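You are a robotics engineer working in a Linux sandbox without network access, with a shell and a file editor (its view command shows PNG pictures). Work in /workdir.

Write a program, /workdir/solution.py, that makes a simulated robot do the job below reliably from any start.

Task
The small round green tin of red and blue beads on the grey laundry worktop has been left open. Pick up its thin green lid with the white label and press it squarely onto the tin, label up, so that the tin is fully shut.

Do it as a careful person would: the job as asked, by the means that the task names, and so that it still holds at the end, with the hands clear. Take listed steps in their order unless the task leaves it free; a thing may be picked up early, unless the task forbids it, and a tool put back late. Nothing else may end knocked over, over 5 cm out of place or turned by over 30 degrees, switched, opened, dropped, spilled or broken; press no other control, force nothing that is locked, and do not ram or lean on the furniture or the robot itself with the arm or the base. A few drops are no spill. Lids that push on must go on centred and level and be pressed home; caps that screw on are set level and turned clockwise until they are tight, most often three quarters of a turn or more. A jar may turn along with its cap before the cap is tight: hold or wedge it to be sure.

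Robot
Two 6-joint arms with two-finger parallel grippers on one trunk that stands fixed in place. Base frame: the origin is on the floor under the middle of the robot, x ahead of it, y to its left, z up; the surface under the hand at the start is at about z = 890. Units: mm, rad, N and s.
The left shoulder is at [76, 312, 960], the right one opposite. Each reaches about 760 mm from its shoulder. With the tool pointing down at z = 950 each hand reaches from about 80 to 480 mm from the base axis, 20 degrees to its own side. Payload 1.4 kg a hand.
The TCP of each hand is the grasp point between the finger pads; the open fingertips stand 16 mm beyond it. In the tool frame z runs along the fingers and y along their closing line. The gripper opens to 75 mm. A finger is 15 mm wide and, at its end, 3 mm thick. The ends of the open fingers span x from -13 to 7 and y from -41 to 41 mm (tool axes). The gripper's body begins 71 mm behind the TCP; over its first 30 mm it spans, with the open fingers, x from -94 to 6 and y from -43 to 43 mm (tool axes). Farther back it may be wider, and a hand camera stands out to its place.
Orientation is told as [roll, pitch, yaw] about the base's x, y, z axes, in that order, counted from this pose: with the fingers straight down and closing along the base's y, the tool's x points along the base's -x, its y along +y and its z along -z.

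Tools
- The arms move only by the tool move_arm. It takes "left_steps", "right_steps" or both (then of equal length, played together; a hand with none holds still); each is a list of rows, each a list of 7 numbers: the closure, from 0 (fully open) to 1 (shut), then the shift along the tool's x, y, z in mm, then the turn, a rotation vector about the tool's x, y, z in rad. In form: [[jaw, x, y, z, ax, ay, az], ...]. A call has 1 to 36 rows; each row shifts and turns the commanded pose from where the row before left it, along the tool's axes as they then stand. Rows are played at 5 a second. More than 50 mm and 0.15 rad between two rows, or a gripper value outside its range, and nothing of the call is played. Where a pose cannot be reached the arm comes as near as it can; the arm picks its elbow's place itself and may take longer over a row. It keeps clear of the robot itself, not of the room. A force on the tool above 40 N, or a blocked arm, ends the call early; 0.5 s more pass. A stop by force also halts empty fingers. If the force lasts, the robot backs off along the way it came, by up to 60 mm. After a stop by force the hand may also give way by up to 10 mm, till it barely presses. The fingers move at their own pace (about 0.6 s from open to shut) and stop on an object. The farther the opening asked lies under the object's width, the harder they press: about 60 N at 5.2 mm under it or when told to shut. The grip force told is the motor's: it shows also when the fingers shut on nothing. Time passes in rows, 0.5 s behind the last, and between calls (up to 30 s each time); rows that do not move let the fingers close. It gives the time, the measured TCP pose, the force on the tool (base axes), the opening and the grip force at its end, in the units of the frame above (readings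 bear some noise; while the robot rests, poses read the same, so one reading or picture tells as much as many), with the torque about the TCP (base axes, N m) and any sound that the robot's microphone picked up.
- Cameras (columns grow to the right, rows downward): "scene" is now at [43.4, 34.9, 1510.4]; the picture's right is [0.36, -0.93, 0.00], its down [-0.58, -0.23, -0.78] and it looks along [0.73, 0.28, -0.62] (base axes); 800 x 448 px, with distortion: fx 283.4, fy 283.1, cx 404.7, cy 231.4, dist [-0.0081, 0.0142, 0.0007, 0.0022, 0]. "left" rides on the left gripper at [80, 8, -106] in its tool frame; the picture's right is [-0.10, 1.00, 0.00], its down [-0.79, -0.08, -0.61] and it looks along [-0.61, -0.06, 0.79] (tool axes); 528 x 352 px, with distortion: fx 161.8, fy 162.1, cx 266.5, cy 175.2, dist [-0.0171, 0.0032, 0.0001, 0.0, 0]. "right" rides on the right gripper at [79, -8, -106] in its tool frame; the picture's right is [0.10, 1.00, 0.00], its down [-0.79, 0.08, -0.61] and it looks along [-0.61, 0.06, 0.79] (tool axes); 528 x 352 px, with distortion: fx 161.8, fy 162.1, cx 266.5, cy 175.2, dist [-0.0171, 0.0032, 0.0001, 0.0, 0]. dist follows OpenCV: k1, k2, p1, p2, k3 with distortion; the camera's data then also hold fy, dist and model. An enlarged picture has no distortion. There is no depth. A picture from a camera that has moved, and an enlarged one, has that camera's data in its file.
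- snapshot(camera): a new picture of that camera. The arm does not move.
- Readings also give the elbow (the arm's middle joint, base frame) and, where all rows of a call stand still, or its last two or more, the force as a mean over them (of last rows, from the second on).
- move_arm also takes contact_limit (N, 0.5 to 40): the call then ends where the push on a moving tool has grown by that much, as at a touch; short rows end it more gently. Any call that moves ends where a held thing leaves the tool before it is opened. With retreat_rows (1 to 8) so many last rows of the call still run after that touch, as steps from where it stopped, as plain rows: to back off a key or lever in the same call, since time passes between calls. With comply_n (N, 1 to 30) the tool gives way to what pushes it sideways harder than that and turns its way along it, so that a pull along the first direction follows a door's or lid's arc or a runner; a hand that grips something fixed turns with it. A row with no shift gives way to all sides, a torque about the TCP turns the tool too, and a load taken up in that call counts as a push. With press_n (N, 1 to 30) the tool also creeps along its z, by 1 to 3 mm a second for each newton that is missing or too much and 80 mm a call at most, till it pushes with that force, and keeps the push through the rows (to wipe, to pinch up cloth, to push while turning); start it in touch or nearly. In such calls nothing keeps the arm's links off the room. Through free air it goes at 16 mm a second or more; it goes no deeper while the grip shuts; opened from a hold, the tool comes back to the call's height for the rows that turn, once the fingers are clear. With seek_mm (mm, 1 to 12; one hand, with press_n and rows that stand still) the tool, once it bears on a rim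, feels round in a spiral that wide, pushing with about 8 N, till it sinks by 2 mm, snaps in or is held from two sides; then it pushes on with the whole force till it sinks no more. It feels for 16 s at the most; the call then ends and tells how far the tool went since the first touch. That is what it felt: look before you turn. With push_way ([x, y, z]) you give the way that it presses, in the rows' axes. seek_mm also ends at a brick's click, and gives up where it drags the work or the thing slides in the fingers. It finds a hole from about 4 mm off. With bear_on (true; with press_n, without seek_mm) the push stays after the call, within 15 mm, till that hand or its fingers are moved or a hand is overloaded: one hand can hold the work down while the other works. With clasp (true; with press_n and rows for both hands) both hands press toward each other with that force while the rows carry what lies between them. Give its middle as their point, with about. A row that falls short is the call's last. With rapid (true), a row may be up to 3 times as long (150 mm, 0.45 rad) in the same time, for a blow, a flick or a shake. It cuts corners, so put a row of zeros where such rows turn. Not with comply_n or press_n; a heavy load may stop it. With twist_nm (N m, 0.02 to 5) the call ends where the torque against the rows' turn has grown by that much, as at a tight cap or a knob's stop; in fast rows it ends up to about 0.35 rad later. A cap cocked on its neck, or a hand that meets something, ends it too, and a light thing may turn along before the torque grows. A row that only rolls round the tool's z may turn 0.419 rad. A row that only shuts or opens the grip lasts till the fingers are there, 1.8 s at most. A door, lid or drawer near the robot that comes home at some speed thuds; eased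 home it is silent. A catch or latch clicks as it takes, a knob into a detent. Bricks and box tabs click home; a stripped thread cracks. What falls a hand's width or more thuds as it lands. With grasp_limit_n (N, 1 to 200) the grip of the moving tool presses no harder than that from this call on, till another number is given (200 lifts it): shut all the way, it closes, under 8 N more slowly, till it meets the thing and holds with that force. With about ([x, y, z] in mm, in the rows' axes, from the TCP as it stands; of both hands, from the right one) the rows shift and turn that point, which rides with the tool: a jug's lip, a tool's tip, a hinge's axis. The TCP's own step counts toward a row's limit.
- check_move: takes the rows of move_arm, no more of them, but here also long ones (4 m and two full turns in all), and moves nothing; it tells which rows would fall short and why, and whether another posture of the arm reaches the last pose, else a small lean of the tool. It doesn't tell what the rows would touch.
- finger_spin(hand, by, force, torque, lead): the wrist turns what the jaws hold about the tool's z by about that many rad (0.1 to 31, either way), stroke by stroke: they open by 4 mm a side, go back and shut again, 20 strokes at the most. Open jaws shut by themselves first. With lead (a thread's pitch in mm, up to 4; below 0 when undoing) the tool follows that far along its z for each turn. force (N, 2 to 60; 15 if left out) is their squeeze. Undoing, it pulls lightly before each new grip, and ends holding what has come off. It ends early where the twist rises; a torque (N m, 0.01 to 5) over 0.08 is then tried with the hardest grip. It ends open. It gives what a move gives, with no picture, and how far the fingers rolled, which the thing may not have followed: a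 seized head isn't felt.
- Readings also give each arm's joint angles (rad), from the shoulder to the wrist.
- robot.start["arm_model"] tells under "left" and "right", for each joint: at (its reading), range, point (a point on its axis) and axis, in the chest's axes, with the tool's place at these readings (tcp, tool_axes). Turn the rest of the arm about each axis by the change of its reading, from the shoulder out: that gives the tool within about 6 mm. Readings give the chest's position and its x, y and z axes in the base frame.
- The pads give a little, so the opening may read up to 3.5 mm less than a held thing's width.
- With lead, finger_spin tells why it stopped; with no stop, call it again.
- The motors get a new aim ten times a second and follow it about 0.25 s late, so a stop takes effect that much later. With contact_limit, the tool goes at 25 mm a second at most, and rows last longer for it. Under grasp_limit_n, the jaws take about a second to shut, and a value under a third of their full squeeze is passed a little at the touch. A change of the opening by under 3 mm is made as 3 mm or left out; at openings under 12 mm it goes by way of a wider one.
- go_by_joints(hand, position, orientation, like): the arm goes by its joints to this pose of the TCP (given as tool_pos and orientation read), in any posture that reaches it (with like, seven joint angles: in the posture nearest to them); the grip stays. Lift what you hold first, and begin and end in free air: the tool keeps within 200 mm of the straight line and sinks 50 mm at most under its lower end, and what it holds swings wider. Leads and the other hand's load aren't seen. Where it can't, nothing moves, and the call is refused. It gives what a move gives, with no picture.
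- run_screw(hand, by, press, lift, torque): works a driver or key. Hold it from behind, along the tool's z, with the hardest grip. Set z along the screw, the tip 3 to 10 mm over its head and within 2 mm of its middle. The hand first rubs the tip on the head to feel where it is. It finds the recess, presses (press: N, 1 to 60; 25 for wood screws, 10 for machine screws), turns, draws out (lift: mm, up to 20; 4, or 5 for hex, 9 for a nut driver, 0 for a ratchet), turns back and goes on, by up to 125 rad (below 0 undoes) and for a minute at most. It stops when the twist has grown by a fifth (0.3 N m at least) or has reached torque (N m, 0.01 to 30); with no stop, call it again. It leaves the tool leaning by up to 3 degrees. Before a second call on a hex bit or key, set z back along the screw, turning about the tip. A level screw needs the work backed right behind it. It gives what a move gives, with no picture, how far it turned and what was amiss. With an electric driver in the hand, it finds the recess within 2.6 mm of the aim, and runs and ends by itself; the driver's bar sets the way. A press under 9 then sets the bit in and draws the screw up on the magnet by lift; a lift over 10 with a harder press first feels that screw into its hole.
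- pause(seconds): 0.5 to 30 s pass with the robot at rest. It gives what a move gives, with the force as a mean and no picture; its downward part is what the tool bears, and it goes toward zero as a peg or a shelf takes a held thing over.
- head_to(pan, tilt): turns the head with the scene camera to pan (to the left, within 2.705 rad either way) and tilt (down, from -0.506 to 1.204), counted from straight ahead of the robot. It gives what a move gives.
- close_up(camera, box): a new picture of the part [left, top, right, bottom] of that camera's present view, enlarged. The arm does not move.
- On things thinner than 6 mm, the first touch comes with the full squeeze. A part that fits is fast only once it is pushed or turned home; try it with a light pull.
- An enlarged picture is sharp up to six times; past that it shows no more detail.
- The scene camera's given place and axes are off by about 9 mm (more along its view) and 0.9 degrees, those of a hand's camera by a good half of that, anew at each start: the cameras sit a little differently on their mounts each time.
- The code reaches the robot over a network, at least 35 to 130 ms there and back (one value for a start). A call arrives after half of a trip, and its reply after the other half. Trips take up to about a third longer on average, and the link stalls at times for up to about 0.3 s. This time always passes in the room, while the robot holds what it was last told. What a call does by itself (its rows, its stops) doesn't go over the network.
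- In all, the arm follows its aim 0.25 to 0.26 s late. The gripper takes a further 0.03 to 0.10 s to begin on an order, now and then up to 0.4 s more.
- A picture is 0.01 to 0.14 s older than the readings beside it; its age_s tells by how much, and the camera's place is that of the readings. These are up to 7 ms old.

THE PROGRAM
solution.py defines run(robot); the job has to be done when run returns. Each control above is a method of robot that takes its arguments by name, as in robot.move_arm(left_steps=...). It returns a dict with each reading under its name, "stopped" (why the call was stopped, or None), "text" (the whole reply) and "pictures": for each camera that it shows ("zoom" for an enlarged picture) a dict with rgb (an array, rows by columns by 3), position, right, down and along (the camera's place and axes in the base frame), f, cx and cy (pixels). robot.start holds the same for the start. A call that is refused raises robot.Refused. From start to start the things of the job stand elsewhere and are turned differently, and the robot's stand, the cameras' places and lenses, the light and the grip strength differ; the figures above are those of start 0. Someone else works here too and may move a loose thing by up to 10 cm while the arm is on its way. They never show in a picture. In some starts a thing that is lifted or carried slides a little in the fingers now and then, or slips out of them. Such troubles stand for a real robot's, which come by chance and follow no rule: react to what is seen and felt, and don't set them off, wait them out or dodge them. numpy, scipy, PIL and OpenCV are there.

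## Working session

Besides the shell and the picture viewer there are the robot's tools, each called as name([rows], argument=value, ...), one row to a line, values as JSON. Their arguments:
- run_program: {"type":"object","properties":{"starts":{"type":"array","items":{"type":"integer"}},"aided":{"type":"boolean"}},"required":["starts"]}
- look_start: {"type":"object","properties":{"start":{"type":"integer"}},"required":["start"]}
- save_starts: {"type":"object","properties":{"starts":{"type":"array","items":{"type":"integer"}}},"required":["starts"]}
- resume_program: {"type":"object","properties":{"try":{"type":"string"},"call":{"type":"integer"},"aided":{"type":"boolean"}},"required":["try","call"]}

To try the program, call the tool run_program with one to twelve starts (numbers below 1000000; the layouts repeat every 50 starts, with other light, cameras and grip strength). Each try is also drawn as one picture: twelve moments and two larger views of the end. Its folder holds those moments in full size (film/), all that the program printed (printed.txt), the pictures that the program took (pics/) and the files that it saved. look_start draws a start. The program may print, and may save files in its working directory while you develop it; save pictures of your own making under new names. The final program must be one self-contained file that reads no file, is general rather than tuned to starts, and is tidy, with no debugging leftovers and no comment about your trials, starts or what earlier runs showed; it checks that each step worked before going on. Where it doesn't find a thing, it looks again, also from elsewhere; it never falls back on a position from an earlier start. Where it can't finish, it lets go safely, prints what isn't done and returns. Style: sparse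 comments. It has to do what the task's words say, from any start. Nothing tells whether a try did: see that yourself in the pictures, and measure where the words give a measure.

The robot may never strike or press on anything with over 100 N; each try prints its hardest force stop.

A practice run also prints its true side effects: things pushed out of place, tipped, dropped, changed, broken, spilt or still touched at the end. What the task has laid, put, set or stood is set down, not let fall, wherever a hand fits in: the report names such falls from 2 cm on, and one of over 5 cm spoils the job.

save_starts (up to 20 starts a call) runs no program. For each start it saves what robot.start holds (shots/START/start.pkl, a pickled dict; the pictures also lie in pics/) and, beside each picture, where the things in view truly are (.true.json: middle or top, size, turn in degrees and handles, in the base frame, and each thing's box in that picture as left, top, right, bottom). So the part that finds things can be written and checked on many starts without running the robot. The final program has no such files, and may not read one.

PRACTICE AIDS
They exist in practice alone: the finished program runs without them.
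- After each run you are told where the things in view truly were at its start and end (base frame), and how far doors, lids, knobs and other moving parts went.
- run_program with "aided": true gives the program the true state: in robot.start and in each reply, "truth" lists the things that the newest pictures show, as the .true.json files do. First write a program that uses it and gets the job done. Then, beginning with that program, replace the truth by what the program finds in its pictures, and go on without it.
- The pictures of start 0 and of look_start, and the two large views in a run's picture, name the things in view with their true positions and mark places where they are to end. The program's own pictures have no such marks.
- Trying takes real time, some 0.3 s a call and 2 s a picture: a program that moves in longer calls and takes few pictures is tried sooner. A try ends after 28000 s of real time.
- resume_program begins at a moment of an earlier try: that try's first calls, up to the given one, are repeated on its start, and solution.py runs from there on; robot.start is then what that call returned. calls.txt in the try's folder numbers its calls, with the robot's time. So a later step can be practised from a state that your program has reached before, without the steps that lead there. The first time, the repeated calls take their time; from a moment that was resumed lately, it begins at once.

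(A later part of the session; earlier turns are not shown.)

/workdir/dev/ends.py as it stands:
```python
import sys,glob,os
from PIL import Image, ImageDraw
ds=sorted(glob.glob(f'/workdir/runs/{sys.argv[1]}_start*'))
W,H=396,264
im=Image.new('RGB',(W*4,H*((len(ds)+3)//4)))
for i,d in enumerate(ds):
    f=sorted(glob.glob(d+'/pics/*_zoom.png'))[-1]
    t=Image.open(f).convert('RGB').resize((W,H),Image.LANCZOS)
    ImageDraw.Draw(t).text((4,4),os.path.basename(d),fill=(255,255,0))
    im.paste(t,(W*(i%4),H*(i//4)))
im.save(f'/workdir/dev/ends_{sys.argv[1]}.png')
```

View /workdir/dev/ends_051.png

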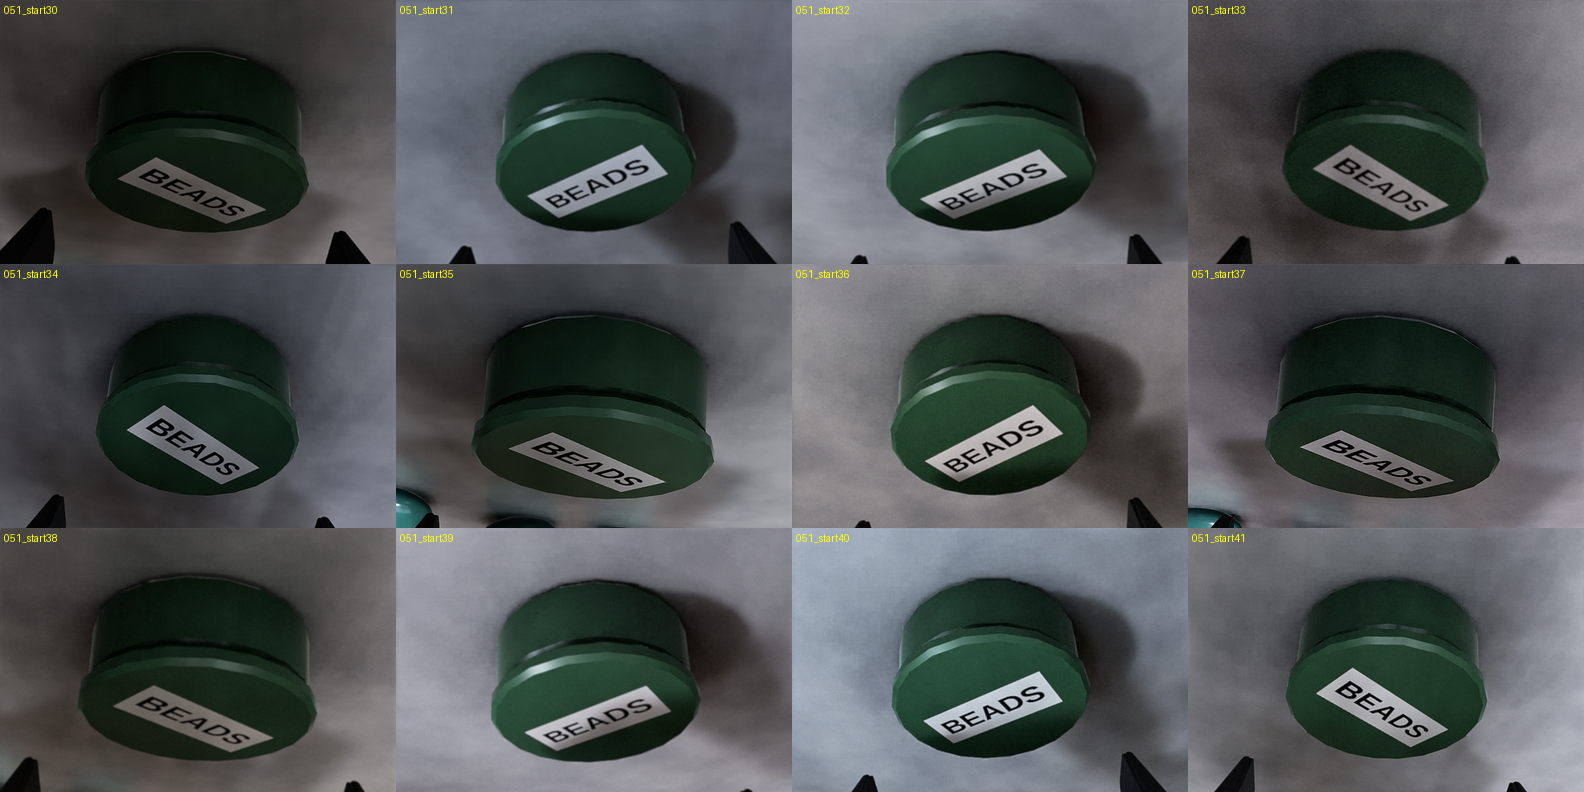

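run_program(starts=[42,43,44,45,46,47,48,49], aided=false)

```text
start 42: the program ran to its end; ended at 59 s after 61 calls; force stops 0; side effects: none; picture: runs/052_start42/film.png
truly, at the start (base frame, mm): small notions tin middle [514.0, -91.0, 899.0], turned -100.0 degrees; thimble middle [517.0, -200.0, 900.0], turned 90.0 degrees; sock middle [547.0, 395.0, 895.0], its own corners (two of the hem, then the upper outer ends) [[699.0, 513.0, 899.0], [497.0, 470.0, 892.0], [432.0, 232.0, 893.0], [511.0, 218.0, 894.0]], the middle of its top edge [576.0, 438.0, 892.0], 100% lying open; washing machine power button middle [304.0, -250.0, 760.0], slid to -0.0 (shut 0.0, open 2.0); washing machine start button middle [304.0, -355.0, 760.0], slid to -0.0 (shut 0.0, open 2.0); laundry capsule middle [795.0, -183.0, 898.0], turned 151.0 degrees; laundry capsule middle [793.0, -122.0, 899.0], turned 131.0 degrees; notions tin lid middle [470.0, 70.0, 892.0], turned 90.0 degrees; washing machine program dial middle [296.0, -95.0, 776.0], turned to -0.0 degrees (shut 0.0, open 315.0); washing machine soap drawer middle [387.0, 86.0, 770.0], slid to 0.0 (shut 0.0, open 200.0); laundry capsule middle [800.0, -57.0, 898.0], turned 111.0 degrees; laundry capsule middle [793.0, 0.0, 899.0], turned 90.0 degrees
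truly, at the end (base frame, mm): small notions tin middle [513.0, -90.0, 899.0], turned -100.0 degrees; thimble middle [517.0, -200.0, 900.0], turned 90.0 degrees; sock middle [547.0, 395.0, 895.0], its own corners (two of the hem, then the upper outer ends) [[699.0, 513.0, 899.0], [497.0, 470.0, 892.0], [432.0, 232.0, 893.0], [511.0, 218.0, 894.0]], the middle of its top edge [576.0, 438.0, 892.0], 100% lying open; washing machine start button middle [304.0, -355.0, 760.0], slid to -0.0 (shut 0.0, open 2.0); washing machine power button middle [304.0, -250.0, 760.0], slid to -0.0 (shut 0.0, open 2.0); notions tin lid middle [513.0, -90.0, 911.0], turned 72.0 degrees; washing machine program dial middle [296.0, -95.0, 776.0], turned to -0.0 degrees (shut 0.0, open 315.0); washing machine soap drawer middle [387.0, 86.0, 770.0], slid to 0.0 (shut 0.0, open 200.0)
truly, parts that move: washing machine power button slides from 0 (shut) to 2 (open) mm: -0 at the start, -0 to -0 on the way, -0 at the end; washing machine start button slides from 0 (shut) to 2 (open) mm: -0 at the start, -0 to -0 on the way, -0 at the end; washing machine program dial turns from 0 (shut) to 315 (open) degrees: -0 at the start, -0 to -0 on the way, -0 at the end; washing machine soap drawer slides from 0 (shut) to 200 (open) mm: 0 at the start, 0 to 0 on the way, 0 at the end; washer water valve turns from 0 (shut) to 90 (open) degrees: 0 at the start, 0 to 0 on the way, 0 at the end
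The lid has snapped home and the tin is shut.

start 43: the program ran to its end; ended at 72 s after 61 calls; force stops 0; side effects: none; picture: runs/052_start43/film.png
truly, at the start (base frame, mm): small notions tin middle [639.0, -112.0, 899.0], turned -24.0 degrees; thimble middle [517.0, -200.0, 900.0], turned 90.0 degrees; sock middle [547.0, 395.0, 895.0], its own corners (two of the hem, then the upper outer ends) [[699.0, 513.0, 899.0], [497.0, 470.0, 892.0], [432.0, 232.0, 893.0], [511.0, 218.0, 894.0]], the middle of its top edge [576.0, 438.0, 892.0], 100% lying open; washing machine power button middle [304.0, -250.0, 760.0], slid to -0.0 (shut 0.0, open 2.0); washing machine start button middle [304.0, -355.0, 760.0], slid to -0.0 (shut 0.0, open 2.0); laundry capsule middle [795.0, -183.0, 898.0], turned 151.0 degrees; laundry capsule middle [793.0, -122.0, 899.0], turned 131.0 degrees; washing machine program dial middle [296.0, -95.0, 776.0], turned to -0.0 degrees (shut 0.0, open 315.0); notions tin lid middle [470.0, 70.0, 892.0], turned 90.0 degrees; laundry capsule middle [800.0, -57.0, 898.0], turned 111.0 degrees; laundry capsule middle [793.0, 0.0, 899.0], turned 90.0 degrees
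truly, at the end (base frame, mm): small notions tin middle [643.0, -112.0, 899.0], turned -25.0 degrees; thimble middle [517.0, -200.0, 900.0], turned 90.0 degrees; washing machine start button middle [304.0, -355.0, 760.0], slid to -0.0 (shut 0.0, open 2.0); washing machine power button middle [304.0, -250.0, 760.0], slid to -0.0 (shut 0.0, open 2.0); sock middle [547.0, 395.0, 895.0], its own corners (two of the hem, then the upper outer ends) [[699.0, 513.0, 899.0], [497.0, 470.0, 892.0], [432.0, 232.0, 893.0], [511.0, 218.0, 894.0]], the middle of its top edge [576.0, 438.0, 892.0], 100% lying open; washing machine program dial middle [296.0, -95.0, 776.0], turned to -0.0 degrees (shut 0.0, open 315.0); notions tin lid middle [643.0, -112.0, 911.0], turned 68.0 degrees
truly, parts that move: washing machine power button slides from 0 (shut) to 2 (open) mm: -0 at the start, -0 to -0 on the way, -0 at the end; washing machine start button slides from 0 (shut) to 2 (open) mm: -0 at the start, -0 to -0 on the way, -0 at the end; washing machine program dial turns from 0 (shut) to 315 (open) degrees: -0 at the start, -0 to -0 on the way, -0 at the end; washing machine soap drawer slides from 0 (shut) to 200 (open) mm: 0 at the start, 0 to 0 on the way, 0 at the end; washer water valve turns from 0 (shut) to 90 (open) degrees: 0 at the start, 0 to 0 on the way, 0 at the end
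The lid has snapped home and the tin is shut.

start 44: the program ran to its end; ended at 78 s after 63 calls; force stops 0; side effects: none; picture: runs/052_start44/film.png
truly, at the start (base frame, mm): small notions tin middle [463.0, -64.0, 899.0], turned -19.0 degrees; thimble middle [517.0, -200.0, 900.0], turned 90.0 degrees; sock middle [547.0, 395.0, 895.0], its own corners (two of the hem, then the upper outer ends) [[699.0, 513.0, 899.0], [497.0, 470.0, 892.0], [432.0, 232.0, 893.0], [511.0, 218.0, 894.0]], the middle of its top edge [576.0, 438.0, 892.0], 100% lying open; washing machine power button middle [304.0, -250.0, 760.0], slid to -0.0 (shut 0.0, open 2.0); washing machine start button middle [304.0, -355.0, 760.0], slid to -0.0 (shut 0.0, open 2.0); laundry capsule middle [795.0, -183.0, 898.0], turned 151.0 degrees; laundry capsule middle [793.0, -122.0, 899.0], turned 131.0 degrees; washing machine program dial middle [296.0, -95.0, 776.0], turned to -0.0 degrees (shut 0.0, open 315.0); notions tin lid middle [470.0, 70.0, 892.0], turned 90.0 degrees; laundry capsule middle [800.0, -57.0, 898.0], turned 111.0 degrees; laundry capsule middle [793.0, 0.0, 899.0], turned 90.0 degrees
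truly, at the end (base frame, mm): small notions tin middle [463.0, -64.0, 899.0], turned -19.0 degrees; thimble middle [517.0, -200.0, 900.0], turned 90.0 degrees; sock middle [547.0, 395.0, 895.0], its own corners (two of the hem, then the upper outer ends) [[699.0, 513.0, 899.0], [497.0, 470.0, 892.0], [432.0, 232.0, 893.0], [511.0, 218.0, 894.0]], the middle of its top edge [576.0, 438.0, 892.0], 100% lying open; notions tin lid middle [463.0, -64.0, 911.0], turned 77.0 degrees; washing machine power button middle [304.0, -250.0, 760.0], slid to -0.0 (shut 0.0, open 2.0); washing machine start button middle [304.0, -355.0, 760.0], slid to -0.0 (shut 0.0, open 2.0); laundry capsule middle [795.0, -183.0, 898.0], turned 151.0 degrees; washing machine soap drawer middle [387.0, 86.0, 770.0], slid to 0.0 (shut 0.0, open 200.0); laundry capsule middle [793.0, -122.0, 899.0], turned 131.0 degrees; washing machine program dial middle [296.0, -95.0, 776.0], turned to -0.0 degrees (shut 0.0, open 315.0); laundry capsule middle [800.0, -57.0, 898.0], turned 111.0 degrees; laundry capsule middle [793.0, 0.0, 899.0], turned 90.0 degrees
truly, parts that move: washing machine power button slides from 0 (shut) to 2 (open) mm: -0 at the start, -0 to -0 on the way, -0 at the end; washing machine start button slides from 0 (shut) to 2 (open) mm: -0 at the start, -0 to -0 on the way, -0 at the end; washing machine program dial turns from 0 (shut) to 315 (open) degrees: -0 at the start, -0 to -0 on the way, -0 at the end; washing machine soap drawer slides from 0 (shut) to 200 (open) mm: 0 at the start, 0 to 0 on the way, 0 at the end; washer water valve turns from 0 (shut) to 90 (open) degrees: 0 at the start, 0 to 0 on the way, 0 at the end
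The lid has snapped home and the tin is shut.

start 45: the program ran to its end; ended at 57 s after 58 calls; force stops 0; side effects: none; picture: runs/052_start45/film.png
truly, at the start (base frame, mm): small notions tin middle [498.0, -143.0, 899.0], turned -49.0 degrees; thimble middle [517.0, -250.0, 900.0], turned 90.0 degrees; washing machine power button middle [304.0, -300.0, 760.0], slid to -0.0 (shut 0.0, open 2.0); laundry capsule middle [795.0, -233.0, 898.0], turned 151.0 degrees; washing machine start button middle [304.0, -405.0, 760.0], slid to -0.0 (shut 0.0, open 2.0); sock middle [547.0, 345.0, 895.0], its own corners (two of the hem, then the upper outer ends) [[699.0, 463.0, 899.0], [497.0, 420.0, 892.0], [432.0, 182.0, 893.0], [511.0, 168.0, 894.0]], the middle of its top edge [576.0, 388.0, 892.0], 100% lying open; laundry capsule middle [793.0, -172.0, 899.0], turned 131.0 degrees; notions tin lid middle [470.0, 20.0, 892.0], turned 90.0 degrees; washing machine program dial middle [296.0, -145.0, 776.0], turned to -0.0 degrees (shut 0.0, open 315.0); laundry capsule middle [800.0, -107.0, 898.0], turned 111.0 degrees; laundry capsule middle [793.0, -50.0, 899.0], turned 90.0 degrees; washing machine soap drawer middle [387.0, 36.0, 770.0], slid to 0.0 (shut 0.0, open 200.0)
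truly, at the end (base frame, mm): small notions tin middle [498.0, -143.0, 899.0], turned -49.0 degrees; thimble middle [517.0, -250.0, 900.0], turned 90.0 degrees; notions tin lid middle [498.0, -143.0, 911.0], turned 73.0 degrees; washing machine power button middle [304.0, -300.0, 760.0], slid to -0.0 (shut 0.0, open 2.0); washing machine start button middle [304.0, -405.0, 760.0], slid to -0.0 (shut 0.0, open 2.0); washing machine program dial middle [296.0, -145.0, 776.0], turned to -0.0 degrees (shut 0.0, open 315.0); sock middle [547.0, 345.0, 895.0], its own corners (two of the hem, then the upper outer ends) [[699.0, 463.0, 899.0], [497.0, 420.0, 892.0], [432.0, 182.0, 893.0], [511.0, 168.0, 894.0]], the middle of its top edge [576.0, 388.0, 892.0], 100% lying open
truly, parts that move: washing machine power button slides from 0 (shut) to 2 (open) mm: -0 at the start, -0 to -0 on the way, -0 at the end; washing machine start button slides from 0 (shut) to 2 (open) mm: -0 at the start, -0 to -0 on the way, -0 at the end; washing machine program dial turns from 0 (shut) to 315 (open) degrees: -0 at the start, -0 to -0 on the way, -0 at the end; washing machine soap drawer slides from 0 (shut) to 200 (open) mm: 0 at the start, 0 to 0 on the way, 0 at the end; washer water valve turns from 0 (shut) to 90 (open) degrees: 0 at the start, 0 to 0 on the way, 0 at the end
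The lid has snapped home and the tin is shut.

start 46: the program ran to its end; ended at 64 s after 56 calls; force stops 0; side effects: none; picture: runs/052_start46/film.png
truly, at the start (base frame, mm): small notions tin middle [426.0, -148.0, 899.0], turned 80.0 degrees; thimble middle [517.0, -250.0, 900.0], turned 90.0 degrees; sock middle [547.0, 345.0, 895.0], its own corners (two of the hem, then the upper outer ends) [[699.0, 463.0, 899.0], [497.0, 420.0, 892.0], [432.0, 182.0, 893.0], [511.0, 168.0, 894.0]], the middle of its top edge [576.0, 388.0, 892.0], 100% lying open; washing machine power button middle [304.0, -300.0, 760.0], slid to -0.0 (shut 0.0, open 2.0); laundry capsule middle [795.0, -233.0, 898.0], turned 151.0 degrees; washing machine start button middle [304.0, -405.0, 760.0], slid to -0.0 (shut 0.0, open 2.0); laundry capsule middle [793.0, -172.0, 899.0], turned 131.0 degrees; notions tin lid middle [470.0, 20.0, 892.0], turned 90.0 degrees; washing machine program dial middle [296.0, -145.0, 776.0], turned to -0.0 degrees (shut 0.0, open 315.0); washing machine soap drawer middle [387.0, 36.0, 770.0], slid to 0.0 (shut 0.0, open 200.0); laundry capsule middle [800.0, -107.0, 898.0], turned 111.0 degrees; laundry capsule middle [793.0, -50.0, 899.0], turned 90.0 degrees
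truly, at the end (base frame, mm): small notions tin middle [426.0, -148.0, 899.0], turned 80.0 degrees; thimble middle [517.0, -250.0, 900.0], turned 90.0 degrees; notions tin lid middle [426.0, -148.0, 911.0], turned 75.0 degrees; sock middle [547.0, 345.0, 895.0], its own corners (two of the hem, then the upper outer ends) [[699.0, 463.0, 899.0], [497.0, 420.0, 892.0], [432.0, 182.0, 893.0], [511.0, 168.0, 894.0]], the middle of its top edge [576.0, 388.0, 892.0], 100% lying open; washing machine power button middle [304.0, -300.0, 760.0], slid to -0.0 (shut 0.0, open 2.0); washing machine start button middle [304.0, -405.0, 760.0], slid to -0.0 (shut 0.0, open 2.0); washing machine program dial middle [296.0, -145.0, 776.0], turned to -0.0 degrees (shut 0.0, open 315.0); washing machine soap drawer middle [387.0, 36.0, 770.0], slid to 0.0 (shut 0.0, open 200.0)
truly, parts that move: washing machine power button slides from 0 (shut) to 2 (open) mm: -0 at the start, -0 to -0 on the way, -0 at the end; washing machine start button slides from 0 (shut) to 2 (open) mm: -0 at the start, -0 to -0 on the way, -0 at the end; washing machine program dial turns from 0 (shut) to 315 (open) degrees: -0 at the start, -0 to -0 on the way, -0 at the end; washing machine soap drawer slides from 0 (shut) to 200 (open) mm: 0 at the start, 0 to 0 on the way, 0 at the end; washer water valve turns from 0 (shut) to 90 (open) degrees: 0 at the start, 0 to 0 on the way, 0 at the end
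The lid has snapped home and the tin is shut.

start 47: the program ran to its end; ended at 73 s after 75 calls; force stops 0; side effects: none; picture: runs/052_start47/film.png
truly, at the start (base frame, mm): small notions tin middle [643.0, -47.0, 899.0], turned -25.0 degrees; thimble middle [517.0, -200.0, 900.0], turned 90.0 degrees; sock middle [547.0, 395.0, 895.0], its own corners (two of the hem, then the upper outer ends) [[699.0, 513.0, 899.0], [497.0, 470.0, 892.0], [432.0, 232.0, 893.0], [511.0, 218.0, 894.0]], the middle of its top edge [576.0, 438.0, 892.0], 100% lying open; notions tin lid middle [470.0, 70.0, 892.0], turned 90.0 degrees; washing machine start button middle [304.0, -355.0, 760.0], slid to -0.0 (shut 0.0, open 2.0); washing machine power button middle [304.0, -250.0, 760.0], slid to -0.0 (shut 0.0, open 2.0); laundry capsule middle [795.0, -183.0, 898.0], turned 151.0 degrees; washing machine soap drawer middle [387.0, 86.0, 770.0], slid to 0.0 (shut 0.0, open 200.0); laundry capsule middle [793.0, -122.0, 899.0], turned 131.0 degrees; washing machine program dial middle [296.0, -95.0, 776.0], turned to -0.0 degrees (shut 0.0, open 315.0); laundry capsule middle [800.0, -57.0, 898.0], turned 111.0 degrees; laundry capsule middle [793.0, 0.0, 899.0], turned 90.0 degrees
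truly, at the end (base frame, mm): small notions tin middle [646.0, -47.0, 899.0], turned -22.0 degrees; thimble middle [517.0, -200.0, 900.0], turned 90.0 degrees; sock middle [547.0, 395.0, 895.0], its own corners (two of the hem, then the upper outer ends) [[699.0, 513.0, 899.0], [497.0, 470.0, 892.0], [432.0, 232.0, 893.0], [511.0, 218.0, 894.0]], the middle of its top edge [576.0, 438.0, 892.0], 100% lying open; washing machine start button middle [304.0, -355.0, 760.0], slid to -0.0 (shut 0.0, open 2.0); washing machine power button middle [304.0, -250.0, 760.0], slid to -0.0 (shut 0.0, open 2.0); washing machine soap drawer middle [387.0, 86.0, 770.0], slid to 0.0 (shut 0.0, open 200.0); washing machine program dial middle [296.0, -95.0, 776.0], turned to -0.0 degrees (shut 0.0, open 315.0); notions tin lid middle [646.0, -47.0, 911.0], turned 72.0 degrees
truly, parts that move: washing machine start button slides from 0 (shut) to 2 (open) mm: -0 at the start, -0 to -0 on the way, -0 at the end; washing machine power button slides from 0 (shut) to 2 (open) mm: -0 at the start, -0 to -0 on the way, -0 at the end; washing machine soap drawer slides from 0 (shut) to 200 (open) mm: 0 at the start, 0 to 0 on the way, 0 at the end; washing machine program dial turns from 0 (shut) to 315 (open) degrees: -0 at the start, -0 to -0 on the way, -0 at the end; washer water valve turns from 0 (shut) to 90 (open) degrees: 0 at the start, 0 to 0 on the way, 0 at the end
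The lid has snapped home and the tin is shut.

start 48: the program ran to its end; ended at 63 s after 63 calls; force stops 0; side effects: none; picture: runs/052_start48/film.png
truly, at the start (base frame, mm): small notions tin middle [591.0, 69.0, 899.0], turned 84.0 degrees; washing machine start button middle [354.0, -355.0, 760.0], slid to -0.0 (shut 0.0, open 2.0); washing machine power button middle [354.0, -250.0, 760.0], slid to -0.0 (shut 0.0, open 2.0); washing machine program dial middle [346.0, -95.0, 776.0], turned to -0.0 degrees (shut 0.0, open 315.0); washing machine soap drawer middle [437.0, 86.0, 770.0], slid to 0.0 (shut 0.0, open 200.0); thimble middle [567.0, -200.0, 900.0], turned 90.0 degrees; sock middle [597.0, 395.0, 895.0], its own corners (two of the hem, then the upper outer ends) [[749.0, 513.0, 899.0], [547.0, 470.0, 892.0], [482.0, 232.0, 893.0], [561.0, 218.0, 894.0]], the middle of its top edge [626.0, 438.0, 892.0], 100% lying open; notions tin lid middle [520.0, 70.0, 892.0], turned 90.0 degrees
truly, at the end (base frame, mm): small notions tin middle [591.0, 69.0, 899.0], turned 85.0 degrees; washing machine start button middle [354.0, -355.0, 760.0], slid to -0.0 (shut 0.0, open 2.0); washing machine power button middle [354.0, -250.0, 760.0], slid to -0.0 (shut 0.0, open 2.0); washing machine program dial middle [346.0, -95.0, 776.0], turned to -0.0 degrees (shut 0.0, open 315.0); thimble middle [567.0, -200.0, 900.0], turned 90.0 degrees; sock middle [597.0, 395.0, 895.0], its own corners (two of the hem, then the upper outer ends) [[749.0, 513.0, 899.0], [547.0, 470.0, 892.0], [482.0, 232.0, 893.0], [561.0, 218.0, 894.0]], the middle of its top edge [626.0, 438.0, 892.0], 100% lying open; notions tin lid middle [591.0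, 69.0, 911.0], turned 93.0 degrees; washing machine soap drawer middle [437.0, 86.0, 770.0], slid to 0.0 (shut 0.0, open 200.0)
truly, parts that move: washing machine start button slides from 0 (shut) to 2 (open) mm: -0 at the start, -0 to -0 on the way, -0 at the end; washing machine power button slides from 0 (shut) to 2 (open) mm: -0 at the start, -0 to -0 on the way, -0 at the end; washing machine program dial turns from 0 (shut) to 315 (open) degrees: -0 at the start, -0 to -0 on the way, -0 at the end; washing machine soap drawer slides from 0 (shut) to 200 (open) mm: 0 at the start, 0 to 0 on the way, 0 at the end; washer water valve turns from 0 (shut) to 90 (open) degrees: 0 at the start, 0 to 0 on the way, 0 at the end
The lid has snapped home and the tin is shut.

start 49: the program ran to its end; ended at 73 s after 64 calls; force stops 0; side effects: none; picture: runs/052_start49/film.png
truly, at the start (base frame, mm): small notions tin middle [617.0, -31.0, 899.0], turned 8.0 degrees; thimble middle [517.0, -200.0, 900.0], turned 90.0 degrees; sock middle [547.0, 395.0, 895.0], its own corners (two of the hem, then the upper outer ends) [[699.0, 513.0, 899.0], [497.0, 470.0, 892.0], [432.0, 232.0, 893.0], [511.0, 218.0, 894.0]], the middle of its top edge [576.0, 438.0, 892.0], 100% lying open; notions tin lid middle [470.0, 70.0, 892.0], turned 90.0 degrees; washing machine power button middle [304.0, -250.0, 760.0], slid to -0.0 (shut 0.0, open 2.0); washing machine start button middle [304.0, -355.0, 760.0], slid to -0.0 (shut 0.0, open 2.0); washing machine soap drawer middle [387.0, 86.0, 770.0], slid to 0.0 (shut 0.0, open 200.0); laundry capsule middle [795.0, -183.0, 898.0], turned 151.0 degrees; laundry capsule middle [793.0, -122.0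, 899.0], turned 131.0 degrees; washing machine program dial middle [296.0, -95.0, 776.0], turned to -0.0 degrees (shut 0.0, open 315.0); laundry capsule middle [800.0, -57.0, 898.0], turned 111.0 degrees; laundry capsule middle [793.0, 0.0, 899.0], turned 90.0 degrees
truly, at the end (base frame, mm): small notions tin middle [616.0, -32.0, 899.0], turned 9.0 degrees; thimble middle [517.0, -200.0, 900.0], turned 90.0 degrees; sock middle [547.0, 395.0, 895.0], its own corners (two of the hem, then the upper outer ends) [[699.0, 513.0, 899.0], [497.0, 470.0, 892.0], [432.0, 232.0, 893.0], [511.0, 218.0, 894.0]], the middle of its top edge [576.0, 438.0, 892.0], 100% lying open; washing machine start button middle [304.0, -355.0, 760.0], slid to -0.0 (shut 0.0, open 2.0); washing machine power button middle [304.0, -250.0, 760.0], slid to -0.0 (shut 0.0, open 2.0); washing machine soap drawer middle [387.0, 86.0, 770.0], slid to 0.0 (shut 0.0, open 200.0); washing machine program dial middle [296.0, -95.0, 776.0], turned to -0.0 degrees (shut 0.0, open 315.0); notions tin lid middle [616.0, -32.0, 911.0], turned 79.0 degrees
truly, parts that move: washing machine power button slides from 0 (shut) to 2 (open) mm: -0 at the start, -0 to -0 on the way, -0 at the end; washing machine start button slides from 0 (shut) to 2 (open) mm: -0 at the start, -0 to -0 on the way, -0 at the end; washing machine soap drawer slides from 0 (shut) to 200 (open) mm: 0 at the start, 0 to 0 on the way, 0 at the end; washing machine program dial turns from 0 (shut) to 315 (open) degrees: -0 at the start, -0 to -0 on the way, -0 at the end; washer water valve turns from 0 (shut) to 90 (open) degrees: 0 at the start, 0 to 0 on the way, 0 at the end
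The lid has snapped home and the tin is shut.
```

```bash
cd /workdir; md5sum solution.py runs/051_start30/solution.py runs/052_start49/solution.py; for d in runs/052_start*; do echo "$d: $(cat $d/printed.txt | tr '\n' '|')"; done; python dev/ends.py 052; grep -n -i -E 'dbg|pickle|truth|open\(|imwrite|np\.save' solution.py; awk 'length>120' solution.py | wc -l
```

```text
4b6902c3a1db803595fd0a62d896c085  solution.py
4b6902c3a1db803595fd0a62d896c085  runs/051_start30/solution.py
4b6902c3a1db803595fd0a62d896c085  runs/052_start49/solution.py
runs/052_start42: The lid has snapped home and the tin is shut.|
runs/052_start43: The lid has snapped home and the tin is shut.|
runs/052_start44: The lid has snapped home and the tin is shut.|
runs/052_start45: The lid has snapped home and the tin is shut.|
runs/052_start46: The lid has snapped home and the tin is shut.|
runs/052_start47: The lid has snapped home and the tin is shut.|
runs/052_start48: The lid has snapped home and the tin is shut.|
runs/052_start49: The lid has snapped home and the tin is shut.|
0
```

View /workdir/dev/ends_052.png

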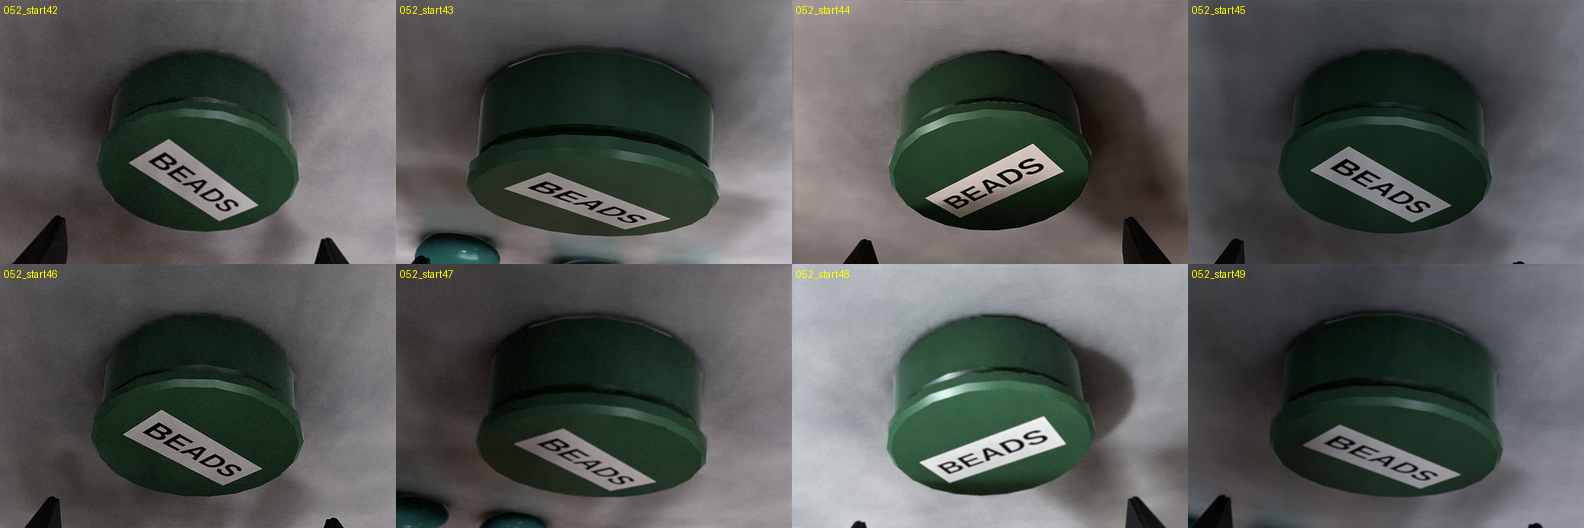

